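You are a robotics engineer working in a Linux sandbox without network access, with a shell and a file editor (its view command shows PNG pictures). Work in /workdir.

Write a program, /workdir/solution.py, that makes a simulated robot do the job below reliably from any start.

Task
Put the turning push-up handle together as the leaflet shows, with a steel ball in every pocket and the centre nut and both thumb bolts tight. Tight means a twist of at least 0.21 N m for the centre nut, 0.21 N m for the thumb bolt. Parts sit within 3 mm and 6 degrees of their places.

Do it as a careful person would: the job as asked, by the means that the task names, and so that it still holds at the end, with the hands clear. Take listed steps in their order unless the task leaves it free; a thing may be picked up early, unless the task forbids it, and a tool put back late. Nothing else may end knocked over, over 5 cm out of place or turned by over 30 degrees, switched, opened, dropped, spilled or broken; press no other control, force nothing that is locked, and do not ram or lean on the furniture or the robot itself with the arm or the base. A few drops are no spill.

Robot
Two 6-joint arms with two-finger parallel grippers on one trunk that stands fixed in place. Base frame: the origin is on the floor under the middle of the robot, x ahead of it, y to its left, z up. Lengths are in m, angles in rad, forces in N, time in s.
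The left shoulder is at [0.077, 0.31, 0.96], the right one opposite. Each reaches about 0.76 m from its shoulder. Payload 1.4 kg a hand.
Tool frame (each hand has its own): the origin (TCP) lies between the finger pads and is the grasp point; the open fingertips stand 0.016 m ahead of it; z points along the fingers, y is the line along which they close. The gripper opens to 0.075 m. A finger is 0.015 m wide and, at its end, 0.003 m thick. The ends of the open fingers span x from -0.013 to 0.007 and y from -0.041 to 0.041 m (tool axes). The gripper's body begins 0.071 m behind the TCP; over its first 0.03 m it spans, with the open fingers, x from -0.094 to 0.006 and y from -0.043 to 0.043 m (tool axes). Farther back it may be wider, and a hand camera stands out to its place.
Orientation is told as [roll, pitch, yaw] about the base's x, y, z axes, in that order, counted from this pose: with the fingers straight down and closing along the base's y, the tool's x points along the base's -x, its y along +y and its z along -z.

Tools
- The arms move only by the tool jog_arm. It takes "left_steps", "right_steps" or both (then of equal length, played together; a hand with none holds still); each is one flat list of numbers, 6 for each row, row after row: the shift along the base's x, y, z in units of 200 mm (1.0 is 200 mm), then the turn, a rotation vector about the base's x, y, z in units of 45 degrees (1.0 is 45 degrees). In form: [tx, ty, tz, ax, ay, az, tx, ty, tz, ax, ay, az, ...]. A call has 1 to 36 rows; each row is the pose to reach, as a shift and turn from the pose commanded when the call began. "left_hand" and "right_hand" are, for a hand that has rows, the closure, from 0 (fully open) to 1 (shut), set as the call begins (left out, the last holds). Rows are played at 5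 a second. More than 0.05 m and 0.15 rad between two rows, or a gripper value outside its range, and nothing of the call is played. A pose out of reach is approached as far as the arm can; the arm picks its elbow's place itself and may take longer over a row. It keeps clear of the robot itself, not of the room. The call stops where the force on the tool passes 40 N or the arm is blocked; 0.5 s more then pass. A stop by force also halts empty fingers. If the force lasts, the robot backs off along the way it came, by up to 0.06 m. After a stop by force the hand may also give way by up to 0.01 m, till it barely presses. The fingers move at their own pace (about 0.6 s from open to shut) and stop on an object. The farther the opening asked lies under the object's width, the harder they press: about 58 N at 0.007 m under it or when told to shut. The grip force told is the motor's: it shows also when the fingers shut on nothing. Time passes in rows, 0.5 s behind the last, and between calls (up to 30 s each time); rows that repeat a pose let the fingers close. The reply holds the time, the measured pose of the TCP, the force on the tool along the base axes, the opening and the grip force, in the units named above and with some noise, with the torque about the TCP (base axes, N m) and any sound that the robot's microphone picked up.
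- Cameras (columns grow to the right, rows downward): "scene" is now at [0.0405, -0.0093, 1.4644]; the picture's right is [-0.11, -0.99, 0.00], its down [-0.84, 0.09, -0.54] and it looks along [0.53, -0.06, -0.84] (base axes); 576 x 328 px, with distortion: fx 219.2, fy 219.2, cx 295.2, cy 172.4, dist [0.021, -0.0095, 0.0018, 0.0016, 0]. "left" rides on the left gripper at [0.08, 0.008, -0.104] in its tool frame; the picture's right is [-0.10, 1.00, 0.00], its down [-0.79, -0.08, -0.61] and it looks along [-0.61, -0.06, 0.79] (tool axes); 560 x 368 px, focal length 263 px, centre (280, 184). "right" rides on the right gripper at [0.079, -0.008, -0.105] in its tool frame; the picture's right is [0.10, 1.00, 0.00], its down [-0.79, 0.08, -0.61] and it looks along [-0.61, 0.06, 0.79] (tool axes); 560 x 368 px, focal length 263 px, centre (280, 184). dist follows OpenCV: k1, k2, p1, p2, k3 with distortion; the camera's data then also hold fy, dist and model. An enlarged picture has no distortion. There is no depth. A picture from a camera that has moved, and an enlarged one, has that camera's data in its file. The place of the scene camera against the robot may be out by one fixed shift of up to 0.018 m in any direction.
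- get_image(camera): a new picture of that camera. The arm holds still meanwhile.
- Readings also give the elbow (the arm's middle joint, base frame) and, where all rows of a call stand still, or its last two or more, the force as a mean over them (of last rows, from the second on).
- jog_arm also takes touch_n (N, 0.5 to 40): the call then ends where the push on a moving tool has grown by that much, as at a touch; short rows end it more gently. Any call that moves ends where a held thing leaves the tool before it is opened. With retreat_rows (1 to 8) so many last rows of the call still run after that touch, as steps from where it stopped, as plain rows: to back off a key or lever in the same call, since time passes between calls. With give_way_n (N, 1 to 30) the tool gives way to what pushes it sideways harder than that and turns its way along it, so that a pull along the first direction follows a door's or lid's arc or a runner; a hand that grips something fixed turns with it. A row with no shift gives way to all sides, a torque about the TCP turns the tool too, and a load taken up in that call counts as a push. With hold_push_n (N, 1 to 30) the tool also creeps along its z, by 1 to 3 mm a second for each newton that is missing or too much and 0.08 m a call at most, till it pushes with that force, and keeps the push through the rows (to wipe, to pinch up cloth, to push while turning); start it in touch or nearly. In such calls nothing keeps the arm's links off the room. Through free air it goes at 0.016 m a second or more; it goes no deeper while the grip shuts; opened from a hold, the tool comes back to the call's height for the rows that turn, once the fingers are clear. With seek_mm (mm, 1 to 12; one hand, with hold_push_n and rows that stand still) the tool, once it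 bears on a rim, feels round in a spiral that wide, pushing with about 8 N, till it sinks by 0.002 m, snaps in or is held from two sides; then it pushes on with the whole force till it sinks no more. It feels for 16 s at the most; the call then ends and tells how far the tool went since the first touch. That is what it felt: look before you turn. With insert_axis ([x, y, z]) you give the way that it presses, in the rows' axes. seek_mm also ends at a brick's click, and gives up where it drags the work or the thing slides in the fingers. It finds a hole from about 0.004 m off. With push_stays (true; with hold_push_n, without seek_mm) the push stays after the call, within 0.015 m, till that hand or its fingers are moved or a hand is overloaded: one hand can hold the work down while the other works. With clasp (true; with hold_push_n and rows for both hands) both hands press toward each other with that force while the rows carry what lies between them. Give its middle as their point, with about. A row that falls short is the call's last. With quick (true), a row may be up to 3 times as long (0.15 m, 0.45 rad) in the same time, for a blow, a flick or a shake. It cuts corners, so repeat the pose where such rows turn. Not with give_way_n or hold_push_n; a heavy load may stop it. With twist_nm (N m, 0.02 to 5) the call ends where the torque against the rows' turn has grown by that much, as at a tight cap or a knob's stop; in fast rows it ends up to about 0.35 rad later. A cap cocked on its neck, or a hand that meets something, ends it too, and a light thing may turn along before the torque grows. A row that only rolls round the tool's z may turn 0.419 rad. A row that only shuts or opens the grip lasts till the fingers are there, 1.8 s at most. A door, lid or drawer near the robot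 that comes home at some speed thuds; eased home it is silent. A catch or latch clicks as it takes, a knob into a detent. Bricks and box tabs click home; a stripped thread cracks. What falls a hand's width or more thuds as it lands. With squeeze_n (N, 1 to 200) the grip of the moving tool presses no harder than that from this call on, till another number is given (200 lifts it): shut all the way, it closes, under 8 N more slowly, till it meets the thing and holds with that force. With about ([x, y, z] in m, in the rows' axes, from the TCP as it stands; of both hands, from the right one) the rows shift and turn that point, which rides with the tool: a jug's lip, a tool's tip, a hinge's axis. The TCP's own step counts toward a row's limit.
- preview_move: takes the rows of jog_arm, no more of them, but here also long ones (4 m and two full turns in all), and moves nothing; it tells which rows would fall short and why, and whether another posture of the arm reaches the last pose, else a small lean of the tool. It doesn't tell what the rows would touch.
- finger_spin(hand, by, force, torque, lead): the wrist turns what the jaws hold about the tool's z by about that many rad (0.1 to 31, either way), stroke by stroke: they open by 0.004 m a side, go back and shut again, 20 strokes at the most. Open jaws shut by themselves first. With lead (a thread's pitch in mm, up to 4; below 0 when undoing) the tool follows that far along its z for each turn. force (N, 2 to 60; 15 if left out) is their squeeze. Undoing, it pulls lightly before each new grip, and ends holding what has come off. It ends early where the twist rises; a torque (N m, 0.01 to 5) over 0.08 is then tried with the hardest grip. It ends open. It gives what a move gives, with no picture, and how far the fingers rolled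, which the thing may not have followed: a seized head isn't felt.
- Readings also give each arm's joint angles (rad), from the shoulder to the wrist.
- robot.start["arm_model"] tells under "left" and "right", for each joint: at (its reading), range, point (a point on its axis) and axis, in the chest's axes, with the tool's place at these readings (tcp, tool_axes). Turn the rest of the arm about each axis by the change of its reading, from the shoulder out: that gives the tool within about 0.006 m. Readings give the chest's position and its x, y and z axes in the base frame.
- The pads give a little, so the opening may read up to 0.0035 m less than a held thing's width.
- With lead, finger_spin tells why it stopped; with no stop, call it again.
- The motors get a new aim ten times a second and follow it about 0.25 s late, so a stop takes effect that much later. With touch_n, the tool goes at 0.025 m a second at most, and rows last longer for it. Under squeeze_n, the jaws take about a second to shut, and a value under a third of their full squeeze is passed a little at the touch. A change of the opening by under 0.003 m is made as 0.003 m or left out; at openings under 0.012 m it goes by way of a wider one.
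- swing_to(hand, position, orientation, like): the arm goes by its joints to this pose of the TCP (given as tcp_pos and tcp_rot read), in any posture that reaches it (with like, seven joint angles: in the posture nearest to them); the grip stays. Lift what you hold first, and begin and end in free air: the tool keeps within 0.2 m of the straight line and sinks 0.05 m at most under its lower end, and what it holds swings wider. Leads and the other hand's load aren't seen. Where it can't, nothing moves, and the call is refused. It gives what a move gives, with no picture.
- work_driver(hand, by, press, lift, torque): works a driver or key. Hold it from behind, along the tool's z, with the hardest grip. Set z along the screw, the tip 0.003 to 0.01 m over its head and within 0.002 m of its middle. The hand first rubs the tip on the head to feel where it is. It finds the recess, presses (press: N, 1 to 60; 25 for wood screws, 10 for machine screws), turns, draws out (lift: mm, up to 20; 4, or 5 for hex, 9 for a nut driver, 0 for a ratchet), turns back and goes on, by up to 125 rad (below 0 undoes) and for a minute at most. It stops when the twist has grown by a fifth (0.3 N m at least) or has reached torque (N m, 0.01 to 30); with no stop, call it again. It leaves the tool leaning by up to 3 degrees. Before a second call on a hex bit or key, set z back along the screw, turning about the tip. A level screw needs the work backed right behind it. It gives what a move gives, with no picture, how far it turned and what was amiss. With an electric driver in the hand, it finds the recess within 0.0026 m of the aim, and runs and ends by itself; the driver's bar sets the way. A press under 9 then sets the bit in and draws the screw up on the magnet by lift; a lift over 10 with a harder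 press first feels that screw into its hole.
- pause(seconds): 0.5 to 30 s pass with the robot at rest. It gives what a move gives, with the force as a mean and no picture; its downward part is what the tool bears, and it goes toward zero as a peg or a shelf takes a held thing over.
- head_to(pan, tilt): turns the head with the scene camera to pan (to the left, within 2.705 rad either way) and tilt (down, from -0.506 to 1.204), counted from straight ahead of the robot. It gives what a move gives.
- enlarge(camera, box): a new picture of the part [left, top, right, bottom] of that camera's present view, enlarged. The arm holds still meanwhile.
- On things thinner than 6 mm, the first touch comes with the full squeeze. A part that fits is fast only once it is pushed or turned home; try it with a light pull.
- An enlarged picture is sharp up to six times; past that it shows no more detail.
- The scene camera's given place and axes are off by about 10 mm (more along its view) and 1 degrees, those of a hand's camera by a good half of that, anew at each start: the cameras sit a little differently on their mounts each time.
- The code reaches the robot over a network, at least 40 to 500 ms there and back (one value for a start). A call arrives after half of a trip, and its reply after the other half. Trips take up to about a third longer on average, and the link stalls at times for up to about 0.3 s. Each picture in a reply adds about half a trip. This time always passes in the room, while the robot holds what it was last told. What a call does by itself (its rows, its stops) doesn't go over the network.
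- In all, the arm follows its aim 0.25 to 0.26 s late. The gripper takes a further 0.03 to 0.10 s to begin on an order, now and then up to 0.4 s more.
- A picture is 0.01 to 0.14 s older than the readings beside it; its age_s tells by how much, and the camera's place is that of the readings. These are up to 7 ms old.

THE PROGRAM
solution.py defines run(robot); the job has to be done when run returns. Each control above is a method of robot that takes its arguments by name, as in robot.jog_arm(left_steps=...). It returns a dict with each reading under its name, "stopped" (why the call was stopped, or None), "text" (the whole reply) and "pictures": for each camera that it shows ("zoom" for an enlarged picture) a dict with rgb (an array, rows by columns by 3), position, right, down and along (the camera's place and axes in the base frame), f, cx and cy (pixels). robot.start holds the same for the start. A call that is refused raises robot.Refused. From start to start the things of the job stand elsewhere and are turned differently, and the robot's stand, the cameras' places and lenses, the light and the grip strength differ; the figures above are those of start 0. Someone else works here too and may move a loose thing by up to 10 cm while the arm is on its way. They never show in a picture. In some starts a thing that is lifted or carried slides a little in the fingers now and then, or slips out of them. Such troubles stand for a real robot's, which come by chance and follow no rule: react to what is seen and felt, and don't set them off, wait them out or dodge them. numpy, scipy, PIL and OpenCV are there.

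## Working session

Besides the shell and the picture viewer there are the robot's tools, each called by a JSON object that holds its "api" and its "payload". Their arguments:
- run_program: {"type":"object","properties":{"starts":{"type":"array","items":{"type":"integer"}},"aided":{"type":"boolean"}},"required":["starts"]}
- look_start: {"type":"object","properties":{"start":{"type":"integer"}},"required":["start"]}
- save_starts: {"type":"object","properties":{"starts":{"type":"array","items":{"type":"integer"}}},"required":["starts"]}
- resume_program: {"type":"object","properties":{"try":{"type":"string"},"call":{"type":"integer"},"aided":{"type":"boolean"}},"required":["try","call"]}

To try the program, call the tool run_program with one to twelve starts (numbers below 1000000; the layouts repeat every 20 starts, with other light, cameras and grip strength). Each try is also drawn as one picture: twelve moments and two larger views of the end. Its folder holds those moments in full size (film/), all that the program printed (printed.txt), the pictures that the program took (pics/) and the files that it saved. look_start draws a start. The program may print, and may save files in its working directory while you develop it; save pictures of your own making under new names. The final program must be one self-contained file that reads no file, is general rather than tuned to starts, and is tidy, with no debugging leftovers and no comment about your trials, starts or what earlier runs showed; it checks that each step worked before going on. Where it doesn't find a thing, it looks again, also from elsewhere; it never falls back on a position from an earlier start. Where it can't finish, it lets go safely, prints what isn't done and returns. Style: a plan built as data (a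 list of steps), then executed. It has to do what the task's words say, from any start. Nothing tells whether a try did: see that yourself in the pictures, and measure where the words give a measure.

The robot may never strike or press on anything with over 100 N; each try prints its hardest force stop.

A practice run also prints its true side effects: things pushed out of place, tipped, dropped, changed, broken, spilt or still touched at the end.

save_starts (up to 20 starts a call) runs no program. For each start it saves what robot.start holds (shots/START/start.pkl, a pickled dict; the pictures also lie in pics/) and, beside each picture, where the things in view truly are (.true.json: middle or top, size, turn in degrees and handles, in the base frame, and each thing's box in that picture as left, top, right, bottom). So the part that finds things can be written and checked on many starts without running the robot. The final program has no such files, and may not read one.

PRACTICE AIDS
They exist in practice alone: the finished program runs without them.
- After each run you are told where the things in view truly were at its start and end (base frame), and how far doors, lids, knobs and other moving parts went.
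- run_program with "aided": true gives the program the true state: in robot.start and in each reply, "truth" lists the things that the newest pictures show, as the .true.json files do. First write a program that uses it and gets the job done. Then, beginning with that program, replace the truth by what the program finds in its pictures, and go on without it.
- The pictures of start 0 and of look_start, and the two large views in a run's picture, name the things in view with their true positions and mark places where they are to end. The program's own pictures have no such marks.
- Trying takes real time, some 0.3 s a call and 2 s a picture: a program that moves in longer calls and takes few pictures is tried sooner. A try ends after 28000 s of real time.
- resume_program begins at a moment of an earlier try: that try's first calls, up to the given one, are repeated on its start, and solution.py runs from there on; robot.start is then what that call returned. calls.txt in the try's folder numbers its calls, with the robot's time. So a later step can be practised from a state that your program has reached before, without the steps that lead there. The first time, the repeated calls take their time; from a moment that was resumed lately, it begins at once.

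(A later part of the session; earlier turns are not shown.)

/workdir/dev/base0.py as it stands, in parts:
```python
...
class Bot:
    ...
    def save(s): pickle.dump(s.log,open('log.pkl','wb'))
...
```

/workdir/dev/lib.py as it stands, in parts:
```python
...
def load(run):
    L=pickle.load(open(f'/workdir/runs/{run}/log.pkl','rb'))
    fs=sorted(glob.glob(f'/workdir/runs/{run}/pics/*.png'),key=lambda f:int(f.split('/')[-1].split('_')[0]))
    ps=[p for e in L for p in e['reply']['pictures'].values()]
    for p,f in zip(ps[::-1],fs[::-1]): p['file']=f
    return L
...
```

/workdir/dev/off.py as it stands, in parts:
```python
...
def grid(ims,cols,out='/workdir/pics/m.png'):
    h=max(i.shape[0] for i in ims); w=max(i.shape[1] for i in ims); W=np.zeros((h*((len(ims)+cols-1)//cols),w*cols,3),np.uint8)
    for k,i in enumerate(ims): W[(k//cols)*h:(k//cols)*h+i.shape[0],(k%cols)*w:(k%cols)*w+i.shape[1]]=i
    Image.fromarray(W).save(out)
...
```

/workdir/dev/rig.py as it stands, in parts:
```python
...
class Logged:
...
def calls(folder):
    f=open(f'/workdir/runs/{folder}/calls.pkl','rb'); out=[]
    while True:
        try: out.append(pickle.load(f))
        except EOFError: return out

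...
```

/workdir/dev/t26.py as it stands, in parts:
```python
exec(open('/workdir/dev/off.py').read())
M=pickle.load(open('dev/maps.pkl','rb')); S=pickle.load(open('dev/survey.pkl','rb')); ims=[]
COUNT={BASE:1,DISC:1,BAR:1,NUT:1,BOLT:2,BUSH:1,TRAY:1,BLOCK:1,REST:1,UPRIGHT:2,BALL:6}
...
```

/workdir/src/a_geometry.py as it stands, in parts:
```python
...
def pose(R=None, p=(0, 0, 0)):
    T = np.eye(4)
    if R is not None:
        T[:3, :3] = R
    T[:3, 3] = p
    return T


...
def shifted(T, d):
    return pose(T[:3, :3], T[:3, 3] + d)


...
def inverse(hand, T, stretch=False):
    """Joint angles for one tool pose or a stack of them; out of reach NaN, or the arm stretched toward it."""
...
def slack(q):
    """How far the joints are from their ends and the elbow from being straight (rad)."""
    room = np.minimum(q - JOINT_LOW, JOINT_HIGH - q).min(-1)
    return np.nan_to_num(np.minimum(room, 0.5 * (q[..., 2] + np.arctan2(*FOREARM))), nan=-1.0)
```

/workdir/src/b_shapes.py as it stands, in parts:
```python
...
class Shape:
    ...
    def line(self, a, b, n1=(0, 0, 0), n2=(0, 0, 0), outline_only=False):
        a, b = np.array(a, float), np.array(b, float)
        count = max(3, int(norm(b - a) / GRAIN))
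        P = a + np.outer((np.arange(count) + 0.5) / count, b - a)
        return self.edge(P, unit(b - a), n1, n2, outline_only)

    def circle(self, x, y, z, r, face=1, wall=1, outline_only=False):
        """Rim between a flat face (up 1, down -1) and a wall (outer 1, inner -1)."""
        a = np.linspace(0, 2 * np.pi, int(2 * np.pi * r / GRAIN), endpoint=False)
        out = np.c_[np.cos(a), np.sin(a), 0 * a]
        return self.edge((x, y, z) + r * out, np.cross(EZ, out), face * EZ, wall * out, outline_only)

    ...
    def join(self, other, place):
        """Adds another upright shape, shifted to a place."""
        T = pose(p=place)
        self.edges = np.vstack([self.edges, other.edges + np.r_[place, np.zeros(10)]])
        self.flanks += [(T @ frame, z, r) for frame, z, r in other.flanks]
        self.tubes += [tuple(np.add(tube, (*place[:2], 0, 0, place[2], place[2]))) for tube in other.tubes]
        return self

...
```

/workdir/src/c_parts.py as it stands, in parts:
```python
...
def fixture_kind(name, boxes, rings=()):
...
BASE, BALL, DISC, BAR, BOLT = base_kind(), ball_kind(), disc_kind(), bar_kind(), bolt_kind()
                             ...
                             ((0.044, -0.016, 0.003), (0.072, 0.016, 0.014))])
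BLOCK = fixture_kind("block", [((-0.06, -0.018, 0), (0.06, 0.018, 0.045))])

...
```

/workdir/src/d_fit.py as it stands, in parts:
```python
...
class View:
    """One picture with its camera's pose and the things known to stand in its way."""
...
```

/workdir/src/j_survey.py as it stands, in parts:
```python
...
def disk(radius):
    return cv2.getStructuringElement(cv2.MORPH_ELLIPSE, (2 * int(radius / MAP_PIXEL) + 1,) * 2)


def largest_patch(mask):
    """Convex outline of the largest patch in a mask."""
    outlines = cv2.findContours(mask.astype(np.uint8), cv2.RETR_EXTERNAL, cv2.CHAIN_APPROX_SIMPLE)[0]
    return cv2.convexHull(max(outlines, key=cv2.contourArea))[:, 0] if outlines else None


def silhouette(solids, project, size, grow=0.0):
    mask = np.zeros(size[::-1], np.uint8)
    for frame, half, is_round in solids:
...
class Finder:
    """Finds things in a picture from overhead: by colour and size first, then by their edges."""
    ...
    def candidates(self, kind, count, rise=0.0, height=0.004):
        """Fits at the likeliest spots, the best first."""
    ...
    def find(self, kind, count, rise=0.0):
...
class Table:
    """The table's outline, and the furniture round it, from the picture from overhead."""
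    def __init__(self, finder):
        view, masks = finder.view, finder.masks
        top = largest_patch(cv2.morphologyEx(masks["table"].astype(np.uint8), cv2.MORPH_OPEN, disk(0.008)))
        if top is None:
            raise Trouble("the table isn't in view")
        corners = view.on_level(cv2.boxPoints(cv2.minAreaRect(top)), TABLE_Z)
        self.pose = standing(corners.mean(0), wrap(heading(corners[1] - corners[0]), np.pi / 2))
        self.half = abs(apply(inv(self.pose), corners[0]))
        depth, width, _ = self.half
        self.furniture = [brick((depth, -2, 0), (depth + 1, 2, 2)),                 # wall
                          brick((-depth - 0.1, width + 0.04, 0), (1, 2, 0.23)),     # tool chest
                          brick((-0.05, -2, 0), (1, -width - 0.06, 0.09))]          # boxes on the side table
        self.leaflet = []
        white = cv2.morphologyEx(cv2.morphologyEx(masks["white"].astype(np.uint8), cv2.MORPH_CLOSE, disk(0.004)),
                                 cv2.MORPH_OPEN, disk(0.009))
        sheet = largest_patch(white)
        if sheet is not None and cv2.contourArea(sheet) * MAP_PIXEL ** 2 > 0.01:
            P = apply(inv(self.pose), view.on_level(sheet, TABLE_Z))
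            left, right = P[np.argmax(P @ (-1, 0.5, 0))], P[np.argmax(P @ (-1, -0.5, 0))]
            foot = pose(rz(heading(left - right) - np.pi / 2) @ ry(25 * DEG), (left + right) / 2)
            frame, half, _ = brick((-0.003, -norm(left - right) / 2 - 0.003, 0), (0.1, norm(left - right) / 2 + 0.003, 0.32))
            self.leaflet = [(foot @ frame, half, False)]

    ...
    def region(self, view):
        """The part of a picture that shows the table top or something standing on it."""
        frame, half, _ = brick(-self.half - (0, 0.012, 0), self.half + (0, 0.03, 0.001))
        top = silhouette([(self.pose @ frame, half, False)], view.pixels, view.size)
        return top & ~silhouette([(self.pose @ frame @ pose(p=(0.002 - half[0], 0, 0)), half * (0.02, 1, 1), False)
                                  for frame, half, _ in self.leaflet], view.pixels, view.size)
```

View /workdir/pics/m.png

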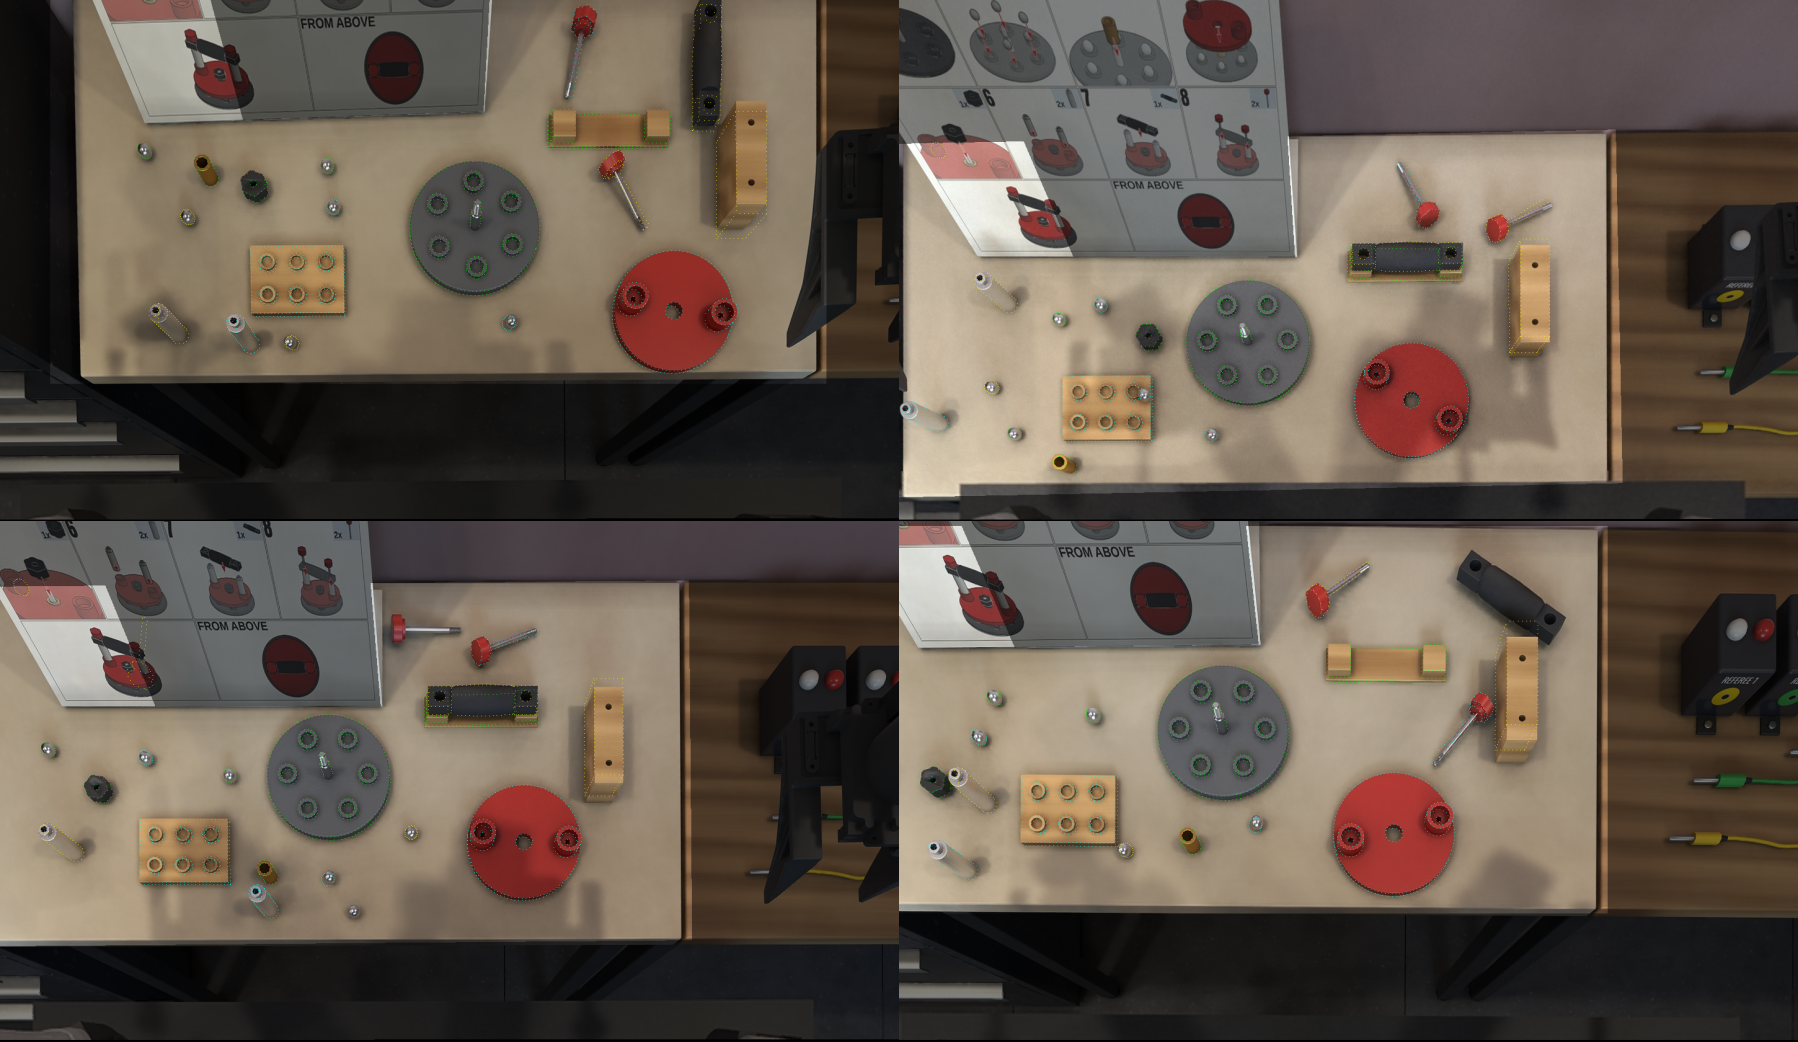

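```bash
cd /workdir; python - <<'E'
import re
p='src/j_survey.py'; s=open(p).read()
s=s.replace('''def largest_patch(mask):
    """Convex outline of the largest patch in a mask."""
    outlines = cv2.findContours(mask.astype(np.uint8), cv2.RETR_EXTERNAL, cv2.CHAIN_APPROX_SIMPLE)[0]
    return cv2.convexHull(max(outlines, key=cv2.contourArea))[:, 0] if outlines else None
''','''def largest_patch(mask):
    """Convex outline of the largest patch in a mask, without its thin offshoots."""
    solid = ndimage.binary_fill_holes(np.pad(cv2.morphologyEx(mask.astype(np.uint8), cv2.MORPH_CLOSE, disk(0.002)),
                                             ((1, 0), (0, 0)), constant_values=1))[1:]
    solid = cv2.morphologyEx(solid.astype(np.uint8), cv2.MORPH_OPEN, disk(0.008))
    outlines = cv2.findContours(solid, cv2.RETR_EXTERNAL, cv2.CHAIN_APPROX_SIMPLE)[0]
    return cv2.convexHull(max(outlines, key=cv2.contourArea))[:, 0] if outlines else None
''')
s=s.replace('''largest_patch(cv2.morphologyEx(masks["table"].astype(np.uint8), cv2.MORPH_OPEN, disk(0.008)))''','''largest_patch(cv2.morphologyEx(masks["table"].astype(np.uint8), cv2.MORPH_OPEN, disk(0.008)))''')
s=s.replace('''        white = cv2.morphologyEx(cv2.morphologyEx(masks["white"].astype(np.uint8), cv2.MORPH_CLOSE, disk(0.004)),
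                                 cv2.MORPH_OPEN, disk(0.009))
        sheet = largest_patch(white)
''','''        sheet = largest_patch(masks["white"])
''')
open(p,'w').write(s)
p='src/c_parts.py'; s=open(p).read()
s=s.replace('''BLOCK = fixture_kind("block", [((-0.06, -0.018, 0), (0.06, 0.018, 0.045))])''','''BLOCK = fixture_kind("block", [((-0.055, -0.018, 0), (0.055, 0.018, 0.045))])
BLOCK.shape.circle(0.035, 0, 0.045, 0.0037, 1, 0).circle(-0.035, 0, 0.045, 0.0037, 1, 0)''')
open(p,'w').write(s)
E
cat > dev/t27.py <<'E'
exec(open('/workdir/dev/off.py').read())
M=pickle.load(open('dev/maps.pkl','rb')); ims=[]
for s in map(int,sys.argv[1:]):
    v=View(M[s]); F=Finder(v); F.log=[]
    sc,b,dz,_=max((F.candidates(BASE,2,r,.02)[0] for r in (-.025,0,.025)),key=lambda c:c[0]); dz+=b.pose[2,3]-TABLE_Z; v.camera=shifted(v.camera,-dz*EZ)
    tb=Table(F); F.region=tb.region(v); F.find(BASE,1)
    for c in F.candidates(BAR,4): print(s,round(c[0],2),round(c[3],2),c[1].middle,round(c[2],3))
    im=v.rgb.copy(); im[F.masks['dark']&F.region]=(0,255,0)
    ims.append(cv2.resize(im[60:900,100:1650],None,fx=.5,fy=.5,interpolation=cv2.INTER_AREA))
grid(ims,2)
E
python dev/t27.py 8 4 0 2;  python - <<'E'
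import pickle
S=pickle.load(open('/workdir/dev/survey.pkl','rb'))
for s in (8,4,0,2): print([x for x in S[s] if 'bar' in x[0]])
E
```

```text
8 0.32 0.66 [0.6852 0.5958 0.756 ] -0.001
8 0.31 0.63 [0.5892 0.5961 0.756 ] 0.0
8 0.31 0.64 [0.4535 0.5967 0.756 ] -0.001
8 0.25 0.64 [0.4045 0.5969 0.756 ] -0.001
4 0.42 0.76 [ 0.6427 -0.0495  0.756 ] -0.0
4 0.39 0.68 [ 0.6137 -0.0484  0.756 ] 0.001
4 0.28 0.64 [0.5012 0.5208 0.756 ] 0.0
4 0.26 0.67 [0.6934 0.523  0.756 ] 0.0
0 0.57 0.84 [ 0.6862 -0.3322  0.756 ] 0.0
0 0.32 0.72 [ 0.7215 -0.3327  0.756 ] -0.001
0 0.31 0.64 [0.6973 0.4481 0.756 ] 0.0
0 0.23 0.65 [0.7424 0.4547 0.756 ] -0.0
2 0.64 0.78 [ 0.6013 -0.1704  0.756 ] 0.0
2 0.34 0.64 [0.4312 0.5339 0.756 ] 0.0
2 0.32 0.63 [0.5627 0.536  0.756 ] 0.0
2 0.24 0.66 [0.7567 0.5444 0.756 ] 0.0
[('grip bar', array([ 0.691, -0.225,  0.756]), '-125.0', '0')]
[('grip bar', array([ 0.625, -0.036,  0.756]), '179.0', '45')]
[('grip bar', array([ 0.69 , -0.342,  0.756]), '179.0', '0')]
[('grip bar', array([ 0.575, -0.171,  0.756]), '105.0', '10')]
```

View /workdir/pics/m.png

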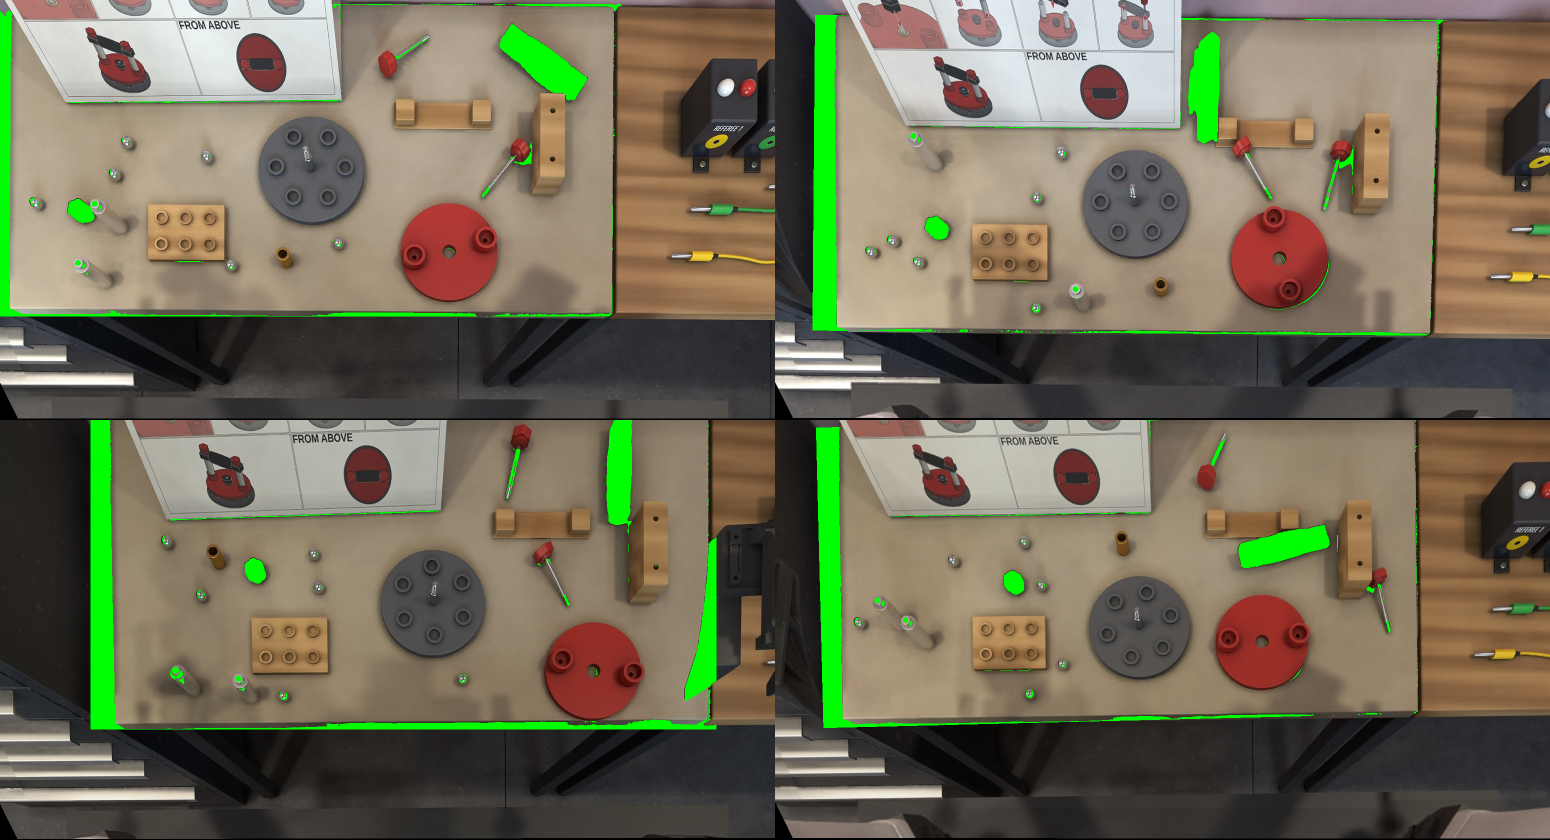

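```bash
cd /workdir; ls runs/041_start0; cat runs/041_start0/calls.txt | head -8 | cut -c1-400; cat runs/041_start5/calls.txt | head -4 | cut -c1-400;  cat runs/041_start3/calls.txt | head -4 | cut -c1-400
```

```text
calls.txt
film
film.png
pics
printed.txt
scene.pkl
solution.py
1 1.3 s jog_arm
2 3.3 s jog_arm
3 4.6 s head_to
4 4.9 s get_image
5 5.2 s enlarge
6 5.6 s enlarge
7 6.0 s enlarge
8 6.3 s enlarge
1 1.6 s jog_arm
2 4.4 s jog_arm
3 5.6 s head_to
4 5.7 s get_image
1 1.9 s jog_arm
2 5.6 s jog_arm
3 7.2 s head_to
4 7.5 s get_image
```

```bash
cd /workdir; python - <<'E'
import pickle,numpy as np
from PIL import Image
ims=[pickle.load(open(f'runs/041_start{s}/scene.pkl','rb'))[0][0]['rgb'][...,:3] for s in (0,5,3,8)]
Image.fromarray(np.vstack([np.hstack(ims[:2]),np.hstack(ims[2:])])).save('pics/m.png')
E
```

```text
(no output)
```

View /workdir/pics/m.png

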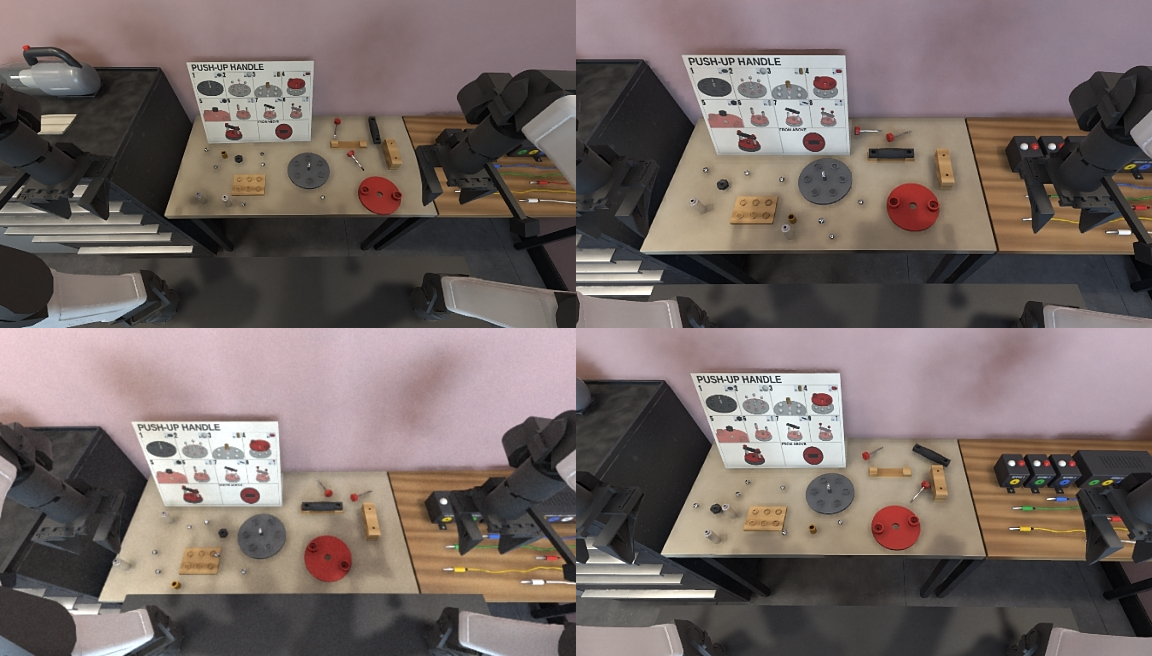

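```bash
cd /workdir; cat > solution.py <<'E'
exec(open('/workdir/dev/rig.py').read())
def run(robot):
    arms={h:Arm(robot,h) for h in SIDE}
    for h,a in arms.items():
        print(h,a.read[:3,3],a.line(pose(DOWN,(.2,.42*SIDE[h],1.04)),.03),a.read[:3,3]); print(' '.join(l for l in a.text.split('\n') if not l.startswith(('left','right','chest','head pan','clock')))[:600])
    r=robot.head_to(pan=0.0,tilt=1.0); print(r['right_tcp_pos'],r['left_tcp_pos'])
    r=robot.get_image(camera='scene'); p=r['pictures']['scene']; print({k:v for k,v in p.items() if k!='rgb'})
E
```

```text
(no output)
```

{"api": "run_program", "payload": {"starts": [0], "aided": true}}

```text
start 0: the program ran to its end; ended at 5 s after 4 calls; force stops 0; side effects: none; picture: runs/042_start0/film.png
truly, at the start (base frame, m): handle base middle [0.496, -0.056, 0.767], turned -178.0 degrees; steel ball middle [0.523, 0.119, 0.748], turned -114.0 degrees; steel ball middle [0.511, 0.298, 0.748], turned -3.0 degrees; steel ball middle [0.358, 0.175, 0.748], turned 97.0 degrees; steel ball middle [0.592, 0.349, 0.748], turned -9.0 degrees; steel ball middle [0.381, -0.101, 0.748], turned -12.0 degrees; bronze bush middle [0.564, 0.273, 0.753], turned -140.0 degrees; turning disc middle [0.393, -0.304, 0.753], turned -101.0 degrees; grip bar middle [0.69, -0.342, 0.756], turned 179.0 degrees; upright middle [0.359, 0.226, 0.77], turned -38.0 degrees; upright middle [0.372, 0.315, 0.77], turned -49.0 degrees; centre nut middle [0.546, 0.215, 0.748], turned 9.0 degrees; thumb bolt middle [0.535, -0.245, 0.749], turned -174.0 degrees; thumb bolt middle [0.703, -0.183, 0.749], turned 167.0 degrees; pencil middle [0.42, 0.7, 0.964], turned -100.0 degrees; top accessory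 chest drawer middle [0.465, 0.82, 0.863], slid to 0.0 (shut 0.0, open 0.375)
truly, at the end (base frame, m): handle base middle [0.496, -0.056, 0.767], turned -178.0 degrees; steel ball middle [0.523, 0.119, 0.748], turned -114.0 degrees; steel ball middle [0.511, 0.298, 0.748], turned -3.0 degrees; steel ball middle [0.358, 0.175, 0.748], turned 97.0 degrees; steel ball middle [0.592, 0.349, 0.748], turned -9.0 degrees; steel ball middle [0.573, 0.126, 0.748], turned -56.0 degrees; steel ball middle [0.381, -0.101, 0.748], turned -12.0 degrees; bronze bush middle [0.564, 0.273, 0.753], turned -140.0 degrees; turning disc middle [0.393, -0.304, 0.753], turned -101.0 degrees; grip bar middle [0.69, -0.342, 0.756], turned 179.0 degrees; upright middle [0.359, 0.226, 0.77], turned -38.0 degrees; upright middle [0.372, 0.315, 0.77], turned -49.0 degrees; centre nut middle [0.546, 0.215, 0.748], turned 9.0 degrees; thumb bolt middle [0.535, -0.245, 0.749], turned -174.0 degrees; thumb bolt middle [0.703, -0.183, 0.749], turned 167.0 degrees; pencil middle [0.42, 0.7, 0.964], turned -100.0 degrees
truly, parts that move: top accessory chest drawer slides from 0 (shut) to 375 (open) mm: 0 at the start, 0 to 0 on the way, 0 at the end
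left [0.2681 0.4513 1.0124] None [0.2149 0.4271 1.0327]

right [ 0.2849 -0.1738  1.0258] None [ 0.2416 -0.3117  1.0306]

[0.2416, -0.3117, 1.0306] [0.2149, 0.4271, 1.0326]
{'position': array([0.0414, 0.0001, 1.4648]), 'right': array([ 0.0017, -1.    ,  0.    ]), 'down': array([-0.842 , -0.0015, -0.5394]), 'along': array([ 0.5394,  0.0009, -0.842 ]), 'f': 219.2, 'cx': 295.2, 'cy': 172.4, 'fy': 219.2, 'dist': array([ 0.021 , -0.0095,  0.0018,  0.0016,  0.    ]), 'model': 'radial', 'age_s': 0.121}
```

```bash
cd /workdir; cat > solution.py <<'E'
exec(open('/workdir/dev/rig.py').read())
def run(robot):
    robot=Logged(robot)
    arms={h:Arm(robot,h) for h in SIDE}
    a=arms['right']
    print(a.line(pose(DOWN,(.2,-.42,1.04)),.03)); print(a.text); print(a.aim[:3,3]); 
    print(calls('043_start0')[-1][1] if 0 else '')
    print(a.line(pose(DOWN,(.2,-.42,1.04)),.03)); print(a.text)
E
python - <<'E'
exec(open('/workdir/dev/rig.py').read())
for y in np.linspace(-.17,-.42,6):
    T=pose(DOWN,(.2849+(y+.17)/-.25*-.085,y,1.03)); q=inverse('right',T); print(q,slack(q))
E
```

```text
[ 0.4503  0.118  -0.0698 -0.0482 -0.     -0.4503] 0.01316393959709608
[ 0.3075 -0.0138  0.0693 -0.0555 -0.     -0.3075] 0.020467114264256653
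[ 0.127  -0.1169  0.1652 -0.0483 -0.     -0.127 ] 0.013291828272309486
[-0.0915 -0.1839  0.2215 -0.0376 -0.      0.0915] 0.002592437822784427
[-0.3353 -0.2064  0.2393 -0.0329 -0.      0.3353] -0.0020734468124736505
[-0.5782 -0.181   0.2191 -0.0381 -0.      0.5782] 0.0031483610854773636
```

{"api": "run_program", "payload": {"starts": [0], "aided": true}}

```text
start 0: the program ran to its end; ended at 3 s after 2 calls; force stops 0; side effects: none; picture: runs/043_start0/film.png
truly, at the start (base frame, m): handle base middle [0.496, -0.056, 0.767], turned -178.0 degrees; steel ball middle [0.523, 0.119, 0.748], turned -114.0 degrees; steel ball middle [0.511, 0.298, 0.748], turned -3.0 degrees; steel ball middle [0.358, 0.175, 0.748], turned 97.0 degrees; steel ball middle [0.592, 0.349, 0.748], turned -9.0 degrees; steel ball middle [0.381, -0.101, 0.748], turned -12.0 degrees; bronze bush middle [0.564, 0.273, 0.753], turned -140.0 degrees; turning disc middle [0.393, -0.304, 0.753], turned -101.0 degrees; grip bar middle [0.69, -0.342, 0.756], turned 179.0 degrees; upright middle [0.359, 0.226, 0.77], turned -38.0 degrees; upright middle [0.372, 0.315, 0.77], turned -49.0 degrees; centre nut middle [0.546, 0.215, 0.748], turned 9.0 degrees; thumb bolt middle [0.535, -0.245, 0.749], turned -174.0 degrees; thumb bolt middle [0.703, -0.183, 0.749], turned 167.0 degrees; pencil middle [0.42, 0.7, 0.964], turned -100.0 degrees; top accessory chest drawer middle [0.465, 0.82, 0.863], slid to 0.0 (shut 0.0, open 0.375)
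truly, at the end (base frame, m): handle base middle [0.496, -0.056, 0.767], turned -178.0 degrees; steel ball middle [0.523, 0.119, 0.748], turned -114.0 degrees; steel ball middle [0.511, 0.298, 0.748], turned -3.0 degrees; steel ball middle [0.358, 0.175, 0.748], turned 97.0 degrees; steel ball middle [0.592, 0.349, 0.748], turned -9.0 degrees; steel ball middle [0.573, 0.126, 0.748], turned -56.0 degrees; steel ball middle [0.381, -0.101, 0.748], turned -12.0 degrees; bronze bush middle [0.564, 0.273, 0.753], turned -140.0 degrees; turning disc middle [0.393, -0.304, 0.753], turned -101.0 degrees; grip bar middle [0.69, -0.342, 0.756], turned 179.0 degrees; upright middle [0.359, 0.226, 0.77], turned -38.0 degrees; upright middle [0.372, 0.315, 0.77], turned -49.0 degrees; centre nut middle [0.546, 0.215, 0.748], turned 9.0 degrees; thumb bolt middle [0.535, -0.245, 0.749], turned -174.0 degrees; thumb bolt middle [0.703, -0.183, 0.749], turned 167.0 degrees; pencil middle [0.42, 0.7, 0.964], turned -100.0 degrees
truly, parts that move: top accessory chest drawer slides from 0 (shut) to 375 (open) mm: 0 at the start, 0 to 0 on the way, 0 at the end
None
clock: 1.7
left_tcp_pos: [0.2681, 0.4514, 1.0124]
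left_tcp_rot: [0.019, 0.009, 0.0]
left_ft_force: [0.0, 0.5, -0.1]
left_ft_torque: [-0.01, -0.02, 0.05]
left_finger_gap: 0.0749
left_grip_force: 0.0
left_joint angles: [-0.529, 0.086, 0.0, 1.609, 1.443, 1.592, -0.529]
left_elbow: [0.0971, 0.3211, 1.2229]
right_tcp_pos: [0.2448, -0.3009, 1.0307]
right_tcp_rot: [0.0, -0.007, -0.003]
right_ft_force: [0.3, -0.1, 1.2]
right_ft_torque: [-0.04, -0.03, -0.03]
right_finger_gap: 0.0749
right_grip_force: 0.1
right_joint angles: [-0.005, -0.152, 0.0, 1.763, 1.524, 1.571, 0.0]
right_elbow: [0.0401, -0.3, 1.2211]
right hand out of reach, approached as far as the arm can: row 5 (row 5: joint 4 at its end (1 is at the shoulder); short by 0.01 m and 0.0 rad)
right joints allow a turn about the tool's z of: [0.698, -0.698]
chest position: [-0.0001, 0.0001, 0.9599]
chest axes: [[1.0, 0.0, 0.0], [0.0, 1.0, 0.0], [0.0, 0.0, 1.0]]
head pan, tilt: [-0.106, 1.005]
[ 0.2  -0.42  1.04]

None
clock: 2.7
left_tcp_pos: [0.268, 0.4514, 1.0124]
left_tcp_rot: [0.019, 0.009, 0.0]
left_ft_force: [0.3, -1.0, 0.0]
left_mean force: [0.04, 0.17, -0.17]
left_ft_torque: [-0.03, 0.02, -0.02]
left_finger_gap: 0.0749
left_grip_force: 0.1
left_joint angles: [-0.529, 0.086, 0.0, 1.609, 1.443, 1.592, -0.529]
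left_elbow: [0.0969, 0.3221, 1.223]
right_tcp_pos: [0.2448, -0.3008, 1.0306]
right_tcp_rot: [-0.002, -0.007, -0.003]
right_ft_force: [0.3, 0.3, 0.3]
right_mean force: [0.79, -0.4, 0.25]
right_ft_torque: [-0.02, -0.02, -0.05]
right_finger_gap: 0.0749
right_grip_force: 0.1
right_joint angles: [-0.003, -0.152, 0.0, 1.763, 1.524, 1.573, 0.0]
right_elbow: [0.0401, -0.3, 1.2211]
right joints allow a turn about the tool's z of: [0.698, -0.698]
chest position: [-0.0001, 0.0001, 0.9599]
chest axes: [[1.0, 0.0, 0.0], [0.0, 1.0, 0.0], [0.0, 0.0, 1.0]]
head pan, tilt: [-0.106, 1.005]
```

```bash
cd /workdir; for r in 014 020 025; do echo "=== $r"; tail -n +3 runs/${r}_start10/solution.py; done; cut -c1-210 runs/014_start10/printed.txt | head -30; cut -c1-170 runs/040_start10/printed.txt | head -14
```

```text
=== 014
    robot=Logged(robot); room=survey_room(10)
    arms,st=restore(robot,'013_start10'); rethings(room,st); base=first(room,BASE)
    park=lambda a: xpark(room,a)
    t=first(room,DISC); seat=lambda: shifted(base.pose,.028*EZ)
    c,arm,G,w,tg=choose(room,arms.values(),t,grasps_for(DISC),spun(seat()),.05); print(arm.hand,round(c,2),'tilt',round(np.degrees(np.arccos(-G[2,2]))),G)
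    xpick(room,arm,t,G,w,squeeze=200); say(arm,'lifted'); truth_all(robot,'disc')
    def T(up,d=(0,0,0)): return pose(tg[:3,:3],seat()[:3,3]+up*EZ+d)@inv(arm.grip)
    xheld(arm,belief(.003,.08)); truth_all(robot,'disc'); print(arm.held)
    room.travel(arm,T(.05)); xheld(arm,belief(.003,.08)); xtarget(room,arm,base); truth_all(robot,'disc')
    arm.come_to(T(.03)); say(arm,'over',T(0)); xheld(arm); xtarget(room,arm,base); truth_all(robot,'disc'); print(arm.held)
    arm.come_to(T(.013)); say(arm,'at step',T(0)); xheld(arm); xtarget(room,arm,base); truth_all(robot,'disc')
    arm.glide(T(.003)); say(arm,'past step',T(0)); xheld(arm); truth_all(robot,'disc','base')
    if offset(T(0),arm.tool)[2]>.007:
        arm.follow([arm.goal]*3,hold_push_n=6,seek_mm=3,insert_axis=[0,0,-1]); say(arm,'seek',T(0)); xheld(arm)
    arm.open_to(.046,3); arm.load=None; t.pose=pose(tg[:3,:3],seat()[:3,3]); arm.line(shifted(arm.goal,.05*EZ)); xtarget(room,arm,t); truth_all(robot,'disc','base')
    disc=t
    t=first(room,NUT); seat=lambda: shifted(base.pose,.038*EZ)
    g=grasps_for(NUT); g=g.only(g.tools[:,2,2]<-.999)
    c,arm2,G,w,tg=choose(room,arms.values(),t,g,spun(seat()),.04); print(arm2.hand,round(c,2),'tilt',round(np.degrees(np.arccos(-G[2,2]))),G)
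    if arm2 is not arm: park(arm)
    arm=arm2
    xpick(room,arm,t,G,w,squeeze=200); say(arm,'lifted')
    room.travel(arm,T(.04)); xheld(arm); xtarget(room,arm,disc); xtarget(room,arm,base)
    arm.come_to(T(.02)); xheld(arm); xtarget(room,arm,base); say(arm,'over',T(0)); truth_all(robot,'nut','base')
    keep(arms,room,grip=arm.grip,hand=arm.hand,tg=tg); print(robot.n)
=== 020
    robot=Logged(robot); room=survey_room(10)
    arms,st=restore(robot,'019_start10'); rethings(room,st); base=first(room,BASE); disc=first(room,DISC); t=first(room,NUT)
    arm=arms['right']; y0=st['y0']; z=st['z']-.003; c=t.pose[:2,3]+(-.001,.002); fix=np.zeros(3)
    def at(yaw,z): return stack([tool_turn(yaw,12*DEG)],np.r_[c,z+.011],(0.0005,0,.010))[0]
    for k in range(16):
        arm.follow([at(y0,z-.003)]*4,right_hand=1.0,squeeze_n=20); A=arm.tool; T0=arm.torque
        s=arm.follow([at(y0-a,z-.003) for a in np.linspace(0,120*DEG,16)[1:]],twist_nm=.15); B=arm.tool
        D=B@inv(A); ax=np.linalg.lstsq(np.eye(2)-D[:2,:2],D[:2,3]+D[:2,2]*(z+.011),rcond=None)[0]
        say(arm,f'turned {rotvec(D[:3,:3])[2]/DEG:.0f} axis {mm(ax-c)} T0 {T0[2]}',at(y0-120*DEG,z))
        if s: break
        c=c+.7*(ax-c); z-=.0004
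        arm.open_to(.04,3)
        arm.follow([shifted(at(y0-a,z),fix*a/2.1*0+fix) for a in np.linspace(120*DEG,0,16)[1:]]); e=(arm.tool-at(y0,z))[:3,3]; print('     back',mm(e)); fix-=.5*e
    arm.view(t.middle,.05); truth_all(robot,'nut','base','disc')
    keep(arms,room,c=c,z=z); print('checkpoint',robot.n)
    arm.follow([arm.goal]*2,squeeze_n=200,right_hand=1.0); say(arm,'hard',B)
    for k in range(14):
        arm.follow(spaced(arm.goal,turned(arm.goal,-.04*EZ,np.r_[c,z]),1,.02)); say(arm,'more',B); arm.view(t.middle,.05); truth_all(robot,'nut','base')
=== 025
    robot=Logged(robot); room=survey_room(10)
    arms,st=restore(robot,'023_start10'); rethings(room,st); base=first(room,BASE); disc=first(room,DISC); nut=first(room,NUT)
    ups=[t for t in room.things if t.kind is UPRIGHT]
    arm=arms['left']; arm.load,arm.grip,tg=ups[0],st['grip'],st['tg']
    K=[(0,9,-.003,.004,0,0),(6,9,-.003,-.001,0,.7),(12,9,.001,-.002,1.,1.5),(14,0,0,-.005,.3,2.),(8,0,0,-.0085,0,3.)]
    for side,t in zip((1,-1),ups):
        seat=lambda: shifted(disc.pose,disc.pose[:3,:3]@(side*SOCKET_X,0,SOCKET_FLOOR))
        if side<0:
            c,arm,G,w,tg=choose(room,[arms['left']],t,grasps_for(UPRIGHT),spun(seat()),.04); print('choice',c,arm.hand)
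            xpick(room,arm,t,G,w,squeeze=25); xheld(arm)
            room.travel(arm,pose(tg[:3,:3],seat()[:3,3]+.035*EZ)@inv(arm.grip)); xheld(arm); xtarget(room,arm,disc)
        mouth=seat()[:3,3]+.0085*EZ; level=pose(tg[:3,:3],mouth)@inv(arm.grip); d=unit((shoulder('left')-mouth)*(1,1,0))
        arm.line(xat(level,mouth,d,9,-.003,.016),.005); arm.come_to(xat(level,mouth,d,9,-.003,.004)); lag=arm.lag()
        xkeys(arm,level,mouth,d,K+[(4,0,0,-.0085,0,0)],lag); arm.view(t.middle,.06); print('foot',mm((arm.held-seat())[:3,3]),truth_of(robot,t))
        xrelease(arm); t.pose=seat(); t.seat='u'; arm.view(t.middle,.08); truth_all(robot,'upright','disc','base')
    xpark(room,arm); arm=arms['right']; bar=first(room,BAR)
    seat=shifted(disc.pose,(SOCKET_FLOOR+SHOULDER+BAR_HALF)*EZ)
    targets=np.array([seat@pose(R) for R in (np.eye(3),rz(np.pi),rx(np.pi),ry(np.pi))])
    t0=time.time(); c,arm,G,w,tg=choose(room,[arm],bar,grasps_for(BAR),targets,.03); print('choice',c,time.time()-t0,G,arm.joints(bar.pose@G),arm.joints(tg@G))
    xpick(room,arm,bar,G,w,squeeze=40); xheld(arm); print(truth_of(robot,bar),arm.held)
    room.travel(arm,shifted(tg,.035*EZ)@inv(arm.grip)); xheld(arm); xtarget(room,arm,disc); truth_all(robot,'upright','disc','base','bar'); print(arm.held,disc.pose)
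    keep(arms,room,grip=arm.grip,tg=tg); print('calls',robot.n)
right 0.0 tilt 0 [[-1.      0.      0.     -0.0545]
 [ 0.      1.      0.      0.    ]
 [ 0.      0.     -1.      0.028 ]
 [ 0.      0.      0.      1.    ]]
 look disc 0.95 [-2.3 -1.  -1.  -2.   0.7  0.1] ([0.377, -0.262, 0.753], 4.0, 0) [ 0.3747 -0.263   0.739 ]
 look disc 0.92 [-0.3  0.3  0.  -1.5  0.7 -0.6] ([0.377, -0.262, 0.753], 4.0, 0) [ 0.3744 -0.2628  0.739 ]
 at grasp [-0.2  0.2 -0.5 -4.1 -2.5  1.4]
 gap 0.0313 
   lifted tool [ 0.3145 -0.2668  0.8007] F [ 0.7 -0.1 -2.1] T [-0.04  0.04  0.  ] gap 0.0313 | right joints allow a turn about the tool's z of: [2.094, -2.094]
     truth turning disc [0.372, -0.263, 0.786] 4.0 1 
 held 0.9 [-0.3  0.1 -0.4  3.4 -2.1  1.2] gap 0.0313
     truth turning disc [0.372, -0.263, 0.786] 4.0 1 
[[ 0.9975 -0.0691  0.0156  0.369 ]
 [ 0.0689  0.9976  0.0086 -0.2634]
 [-0.0161 -0.0075  0.9998  0.7723]
 [ 0.      0.      0.      1.    ]]
 held 0.86 [ 0.2 -0.   0.1 -0.5  1.2  3. ] gap 0.0313
 target base 0.9 169 [-0.3 -2.6  1.3  0.2  1.1 -8.4]
     truth turning disc [0.476, -0.026, 0.826] 30.0 1 
   over tool [ 0.5 -0.4 28.6 -0.6 -1.7 -1. ] F [ 7.5  5.2 -2.6] T [-0.11  0.17 -0.05] gap 0.0313 | right joints allow a turn about the tool's z of: [2.094, -2.094]
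 held 0.84 [ 0.1 -0.   0.  -0.2  2.5  1.3] gap 0.0313
 target base 0.88 186 [ 1.1 -1.   0.5 -0.3  0.2 -2.4]
     truth turning disc [0.478, -0.025, 0.809] 31.0 1 
[[ 0.8619 -0.5071  0.0051  0.4777]
 [ 0.5071  0.8619  0.0027 -0.026 ]
 [-0.0058  0.0003  1.      0.7959]
 [ 0.      0.      0.      1.    ]]
   at step tool [-0.1 -0.9 13.7 -0.8 -2.5  1.7] F [-1.8 -1.4 -2. ] T [-0.01  0.09  0.  ] gap 0.0313 | right joints allow a turn about the tool's z of: [2.094, -2.094]
 held 0.83 [ 0.1 -0.   0.1  0.8  3.3 -0.4] gap 0.0313
 target base 0.87 173 [-0.2 -0.3 -0.4 -0.2 -0.3  1.2]
y0 9.20085726220922
0 off [-0.8  0.4 -1.7] turn 0.2 Mz -0.08 Ft -0.3 Fz -4.4 Tz 0.0 gap 0.0274 bolt-bar -138 bar 26.0 [0.484, -0.021, 0.848] base -93.0 tilt 0 
1 off [-2.   1.1 -2.9] turn -0.8 Mz -0.39 Ft -0.3 Fz -9.4 Tz 0.09 gap 0.0274 bolt-bar -139 bar 26.0 [0.484, -0.021, 0.848] base -93.0 tilt 0 
2 off [-2.   1.4 -3. ] turn -3.2 Mz -0.43 Ft -0.0 Fz -9.8 Tz 0.18 gap 0.0274 bolt-bar -142 bar 26.0 [0.484, -0.021, 0.848] base -93.0 tilt 0 
3 off [-2.1  1.4 -2.8] turn -5.4 Mz -0.5 Ft 1.2 Fz -8.6 Tz 0.18 gap 0.0274 bolt-bar -144 bar 26.0 [0.484, -0.021, 0.848] base -93.0 tilt 0 
4 off [-2.3  2.  -2.9] turn -7.9 Mz -0.46 Ft 1.2 Fz -8.7 Tz 0.24 gap 0.0274 bolt-bar -146 bar 25.0 [0.484, -0.021, 0.848] base -93.0 tilt 0 
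5 off [-2.4  2.2 -2.9] turn -10.4 Mz -0.46 Ft 1.6 Fz -8.4 Tz 0.22 gap 0.0274 bolt-bar -148 bar 25.0 [0.484, -0.021, 0.848] base -93.0 tilt 0 
6 off [-2.7  2.2 -2.9] turn -12.7 Mz -0.55 Ft 2.6 Fz -7.4 Tz 0.26 gap 0.0274 bolt-bar -151 bar 25.0 [0.484, -0.02, 0.848] base -93.0 tilt 0 
7 off [-2.7  2.1 -2.9] turn -15.0 Mz -0.67 Ft 3.5 Fz -6.9 Tz 0.31 gap 0.0274 bolt-bar -153 bar 25.0 [0.484, -0.02, 0.848] base -93.0 tilt 0 
8 off [-2.8  2.2 -3. ] turn -17.8 Mz -0.5 Ft 2.5 Fz -8.8 Tz 0.28 gap 0.0274 bolt-bar -155 bar 24.0 [0.484, -0.02, 0.848] base -93.0 tilt 0 
9 off [-2.8  2.  -2.8] turn -20.1 Mz -0.73 Ft 4.4 Fz -6.7 Tz 0.34 gap 0.0274 bolt-bar -157 bar 24.0 [0.484, -0.02, 0.848] base -93.0 tilt 0 
10 off [-2.9  1.8 -2.9] turn -23.0 Mz -0.42 Ft 2.9 Fz -9.4 Tz 0.32 gap 0.0274 bolt-bar -159 bar 23.0 [0.484, -0.02, 0.848] base -93.0 tilt 0 
11 off [-3.   1.6 -2.9] turn -25.4 Mz -0.86 Ft 5.7 Fz -6.0 Tz 0.43 gap 0.0274 bolt-bar -160 bar 22.0 [0.483, -0.02, 0.848] base -93.0 tilt 0 
Traceback (most recent call last):
```

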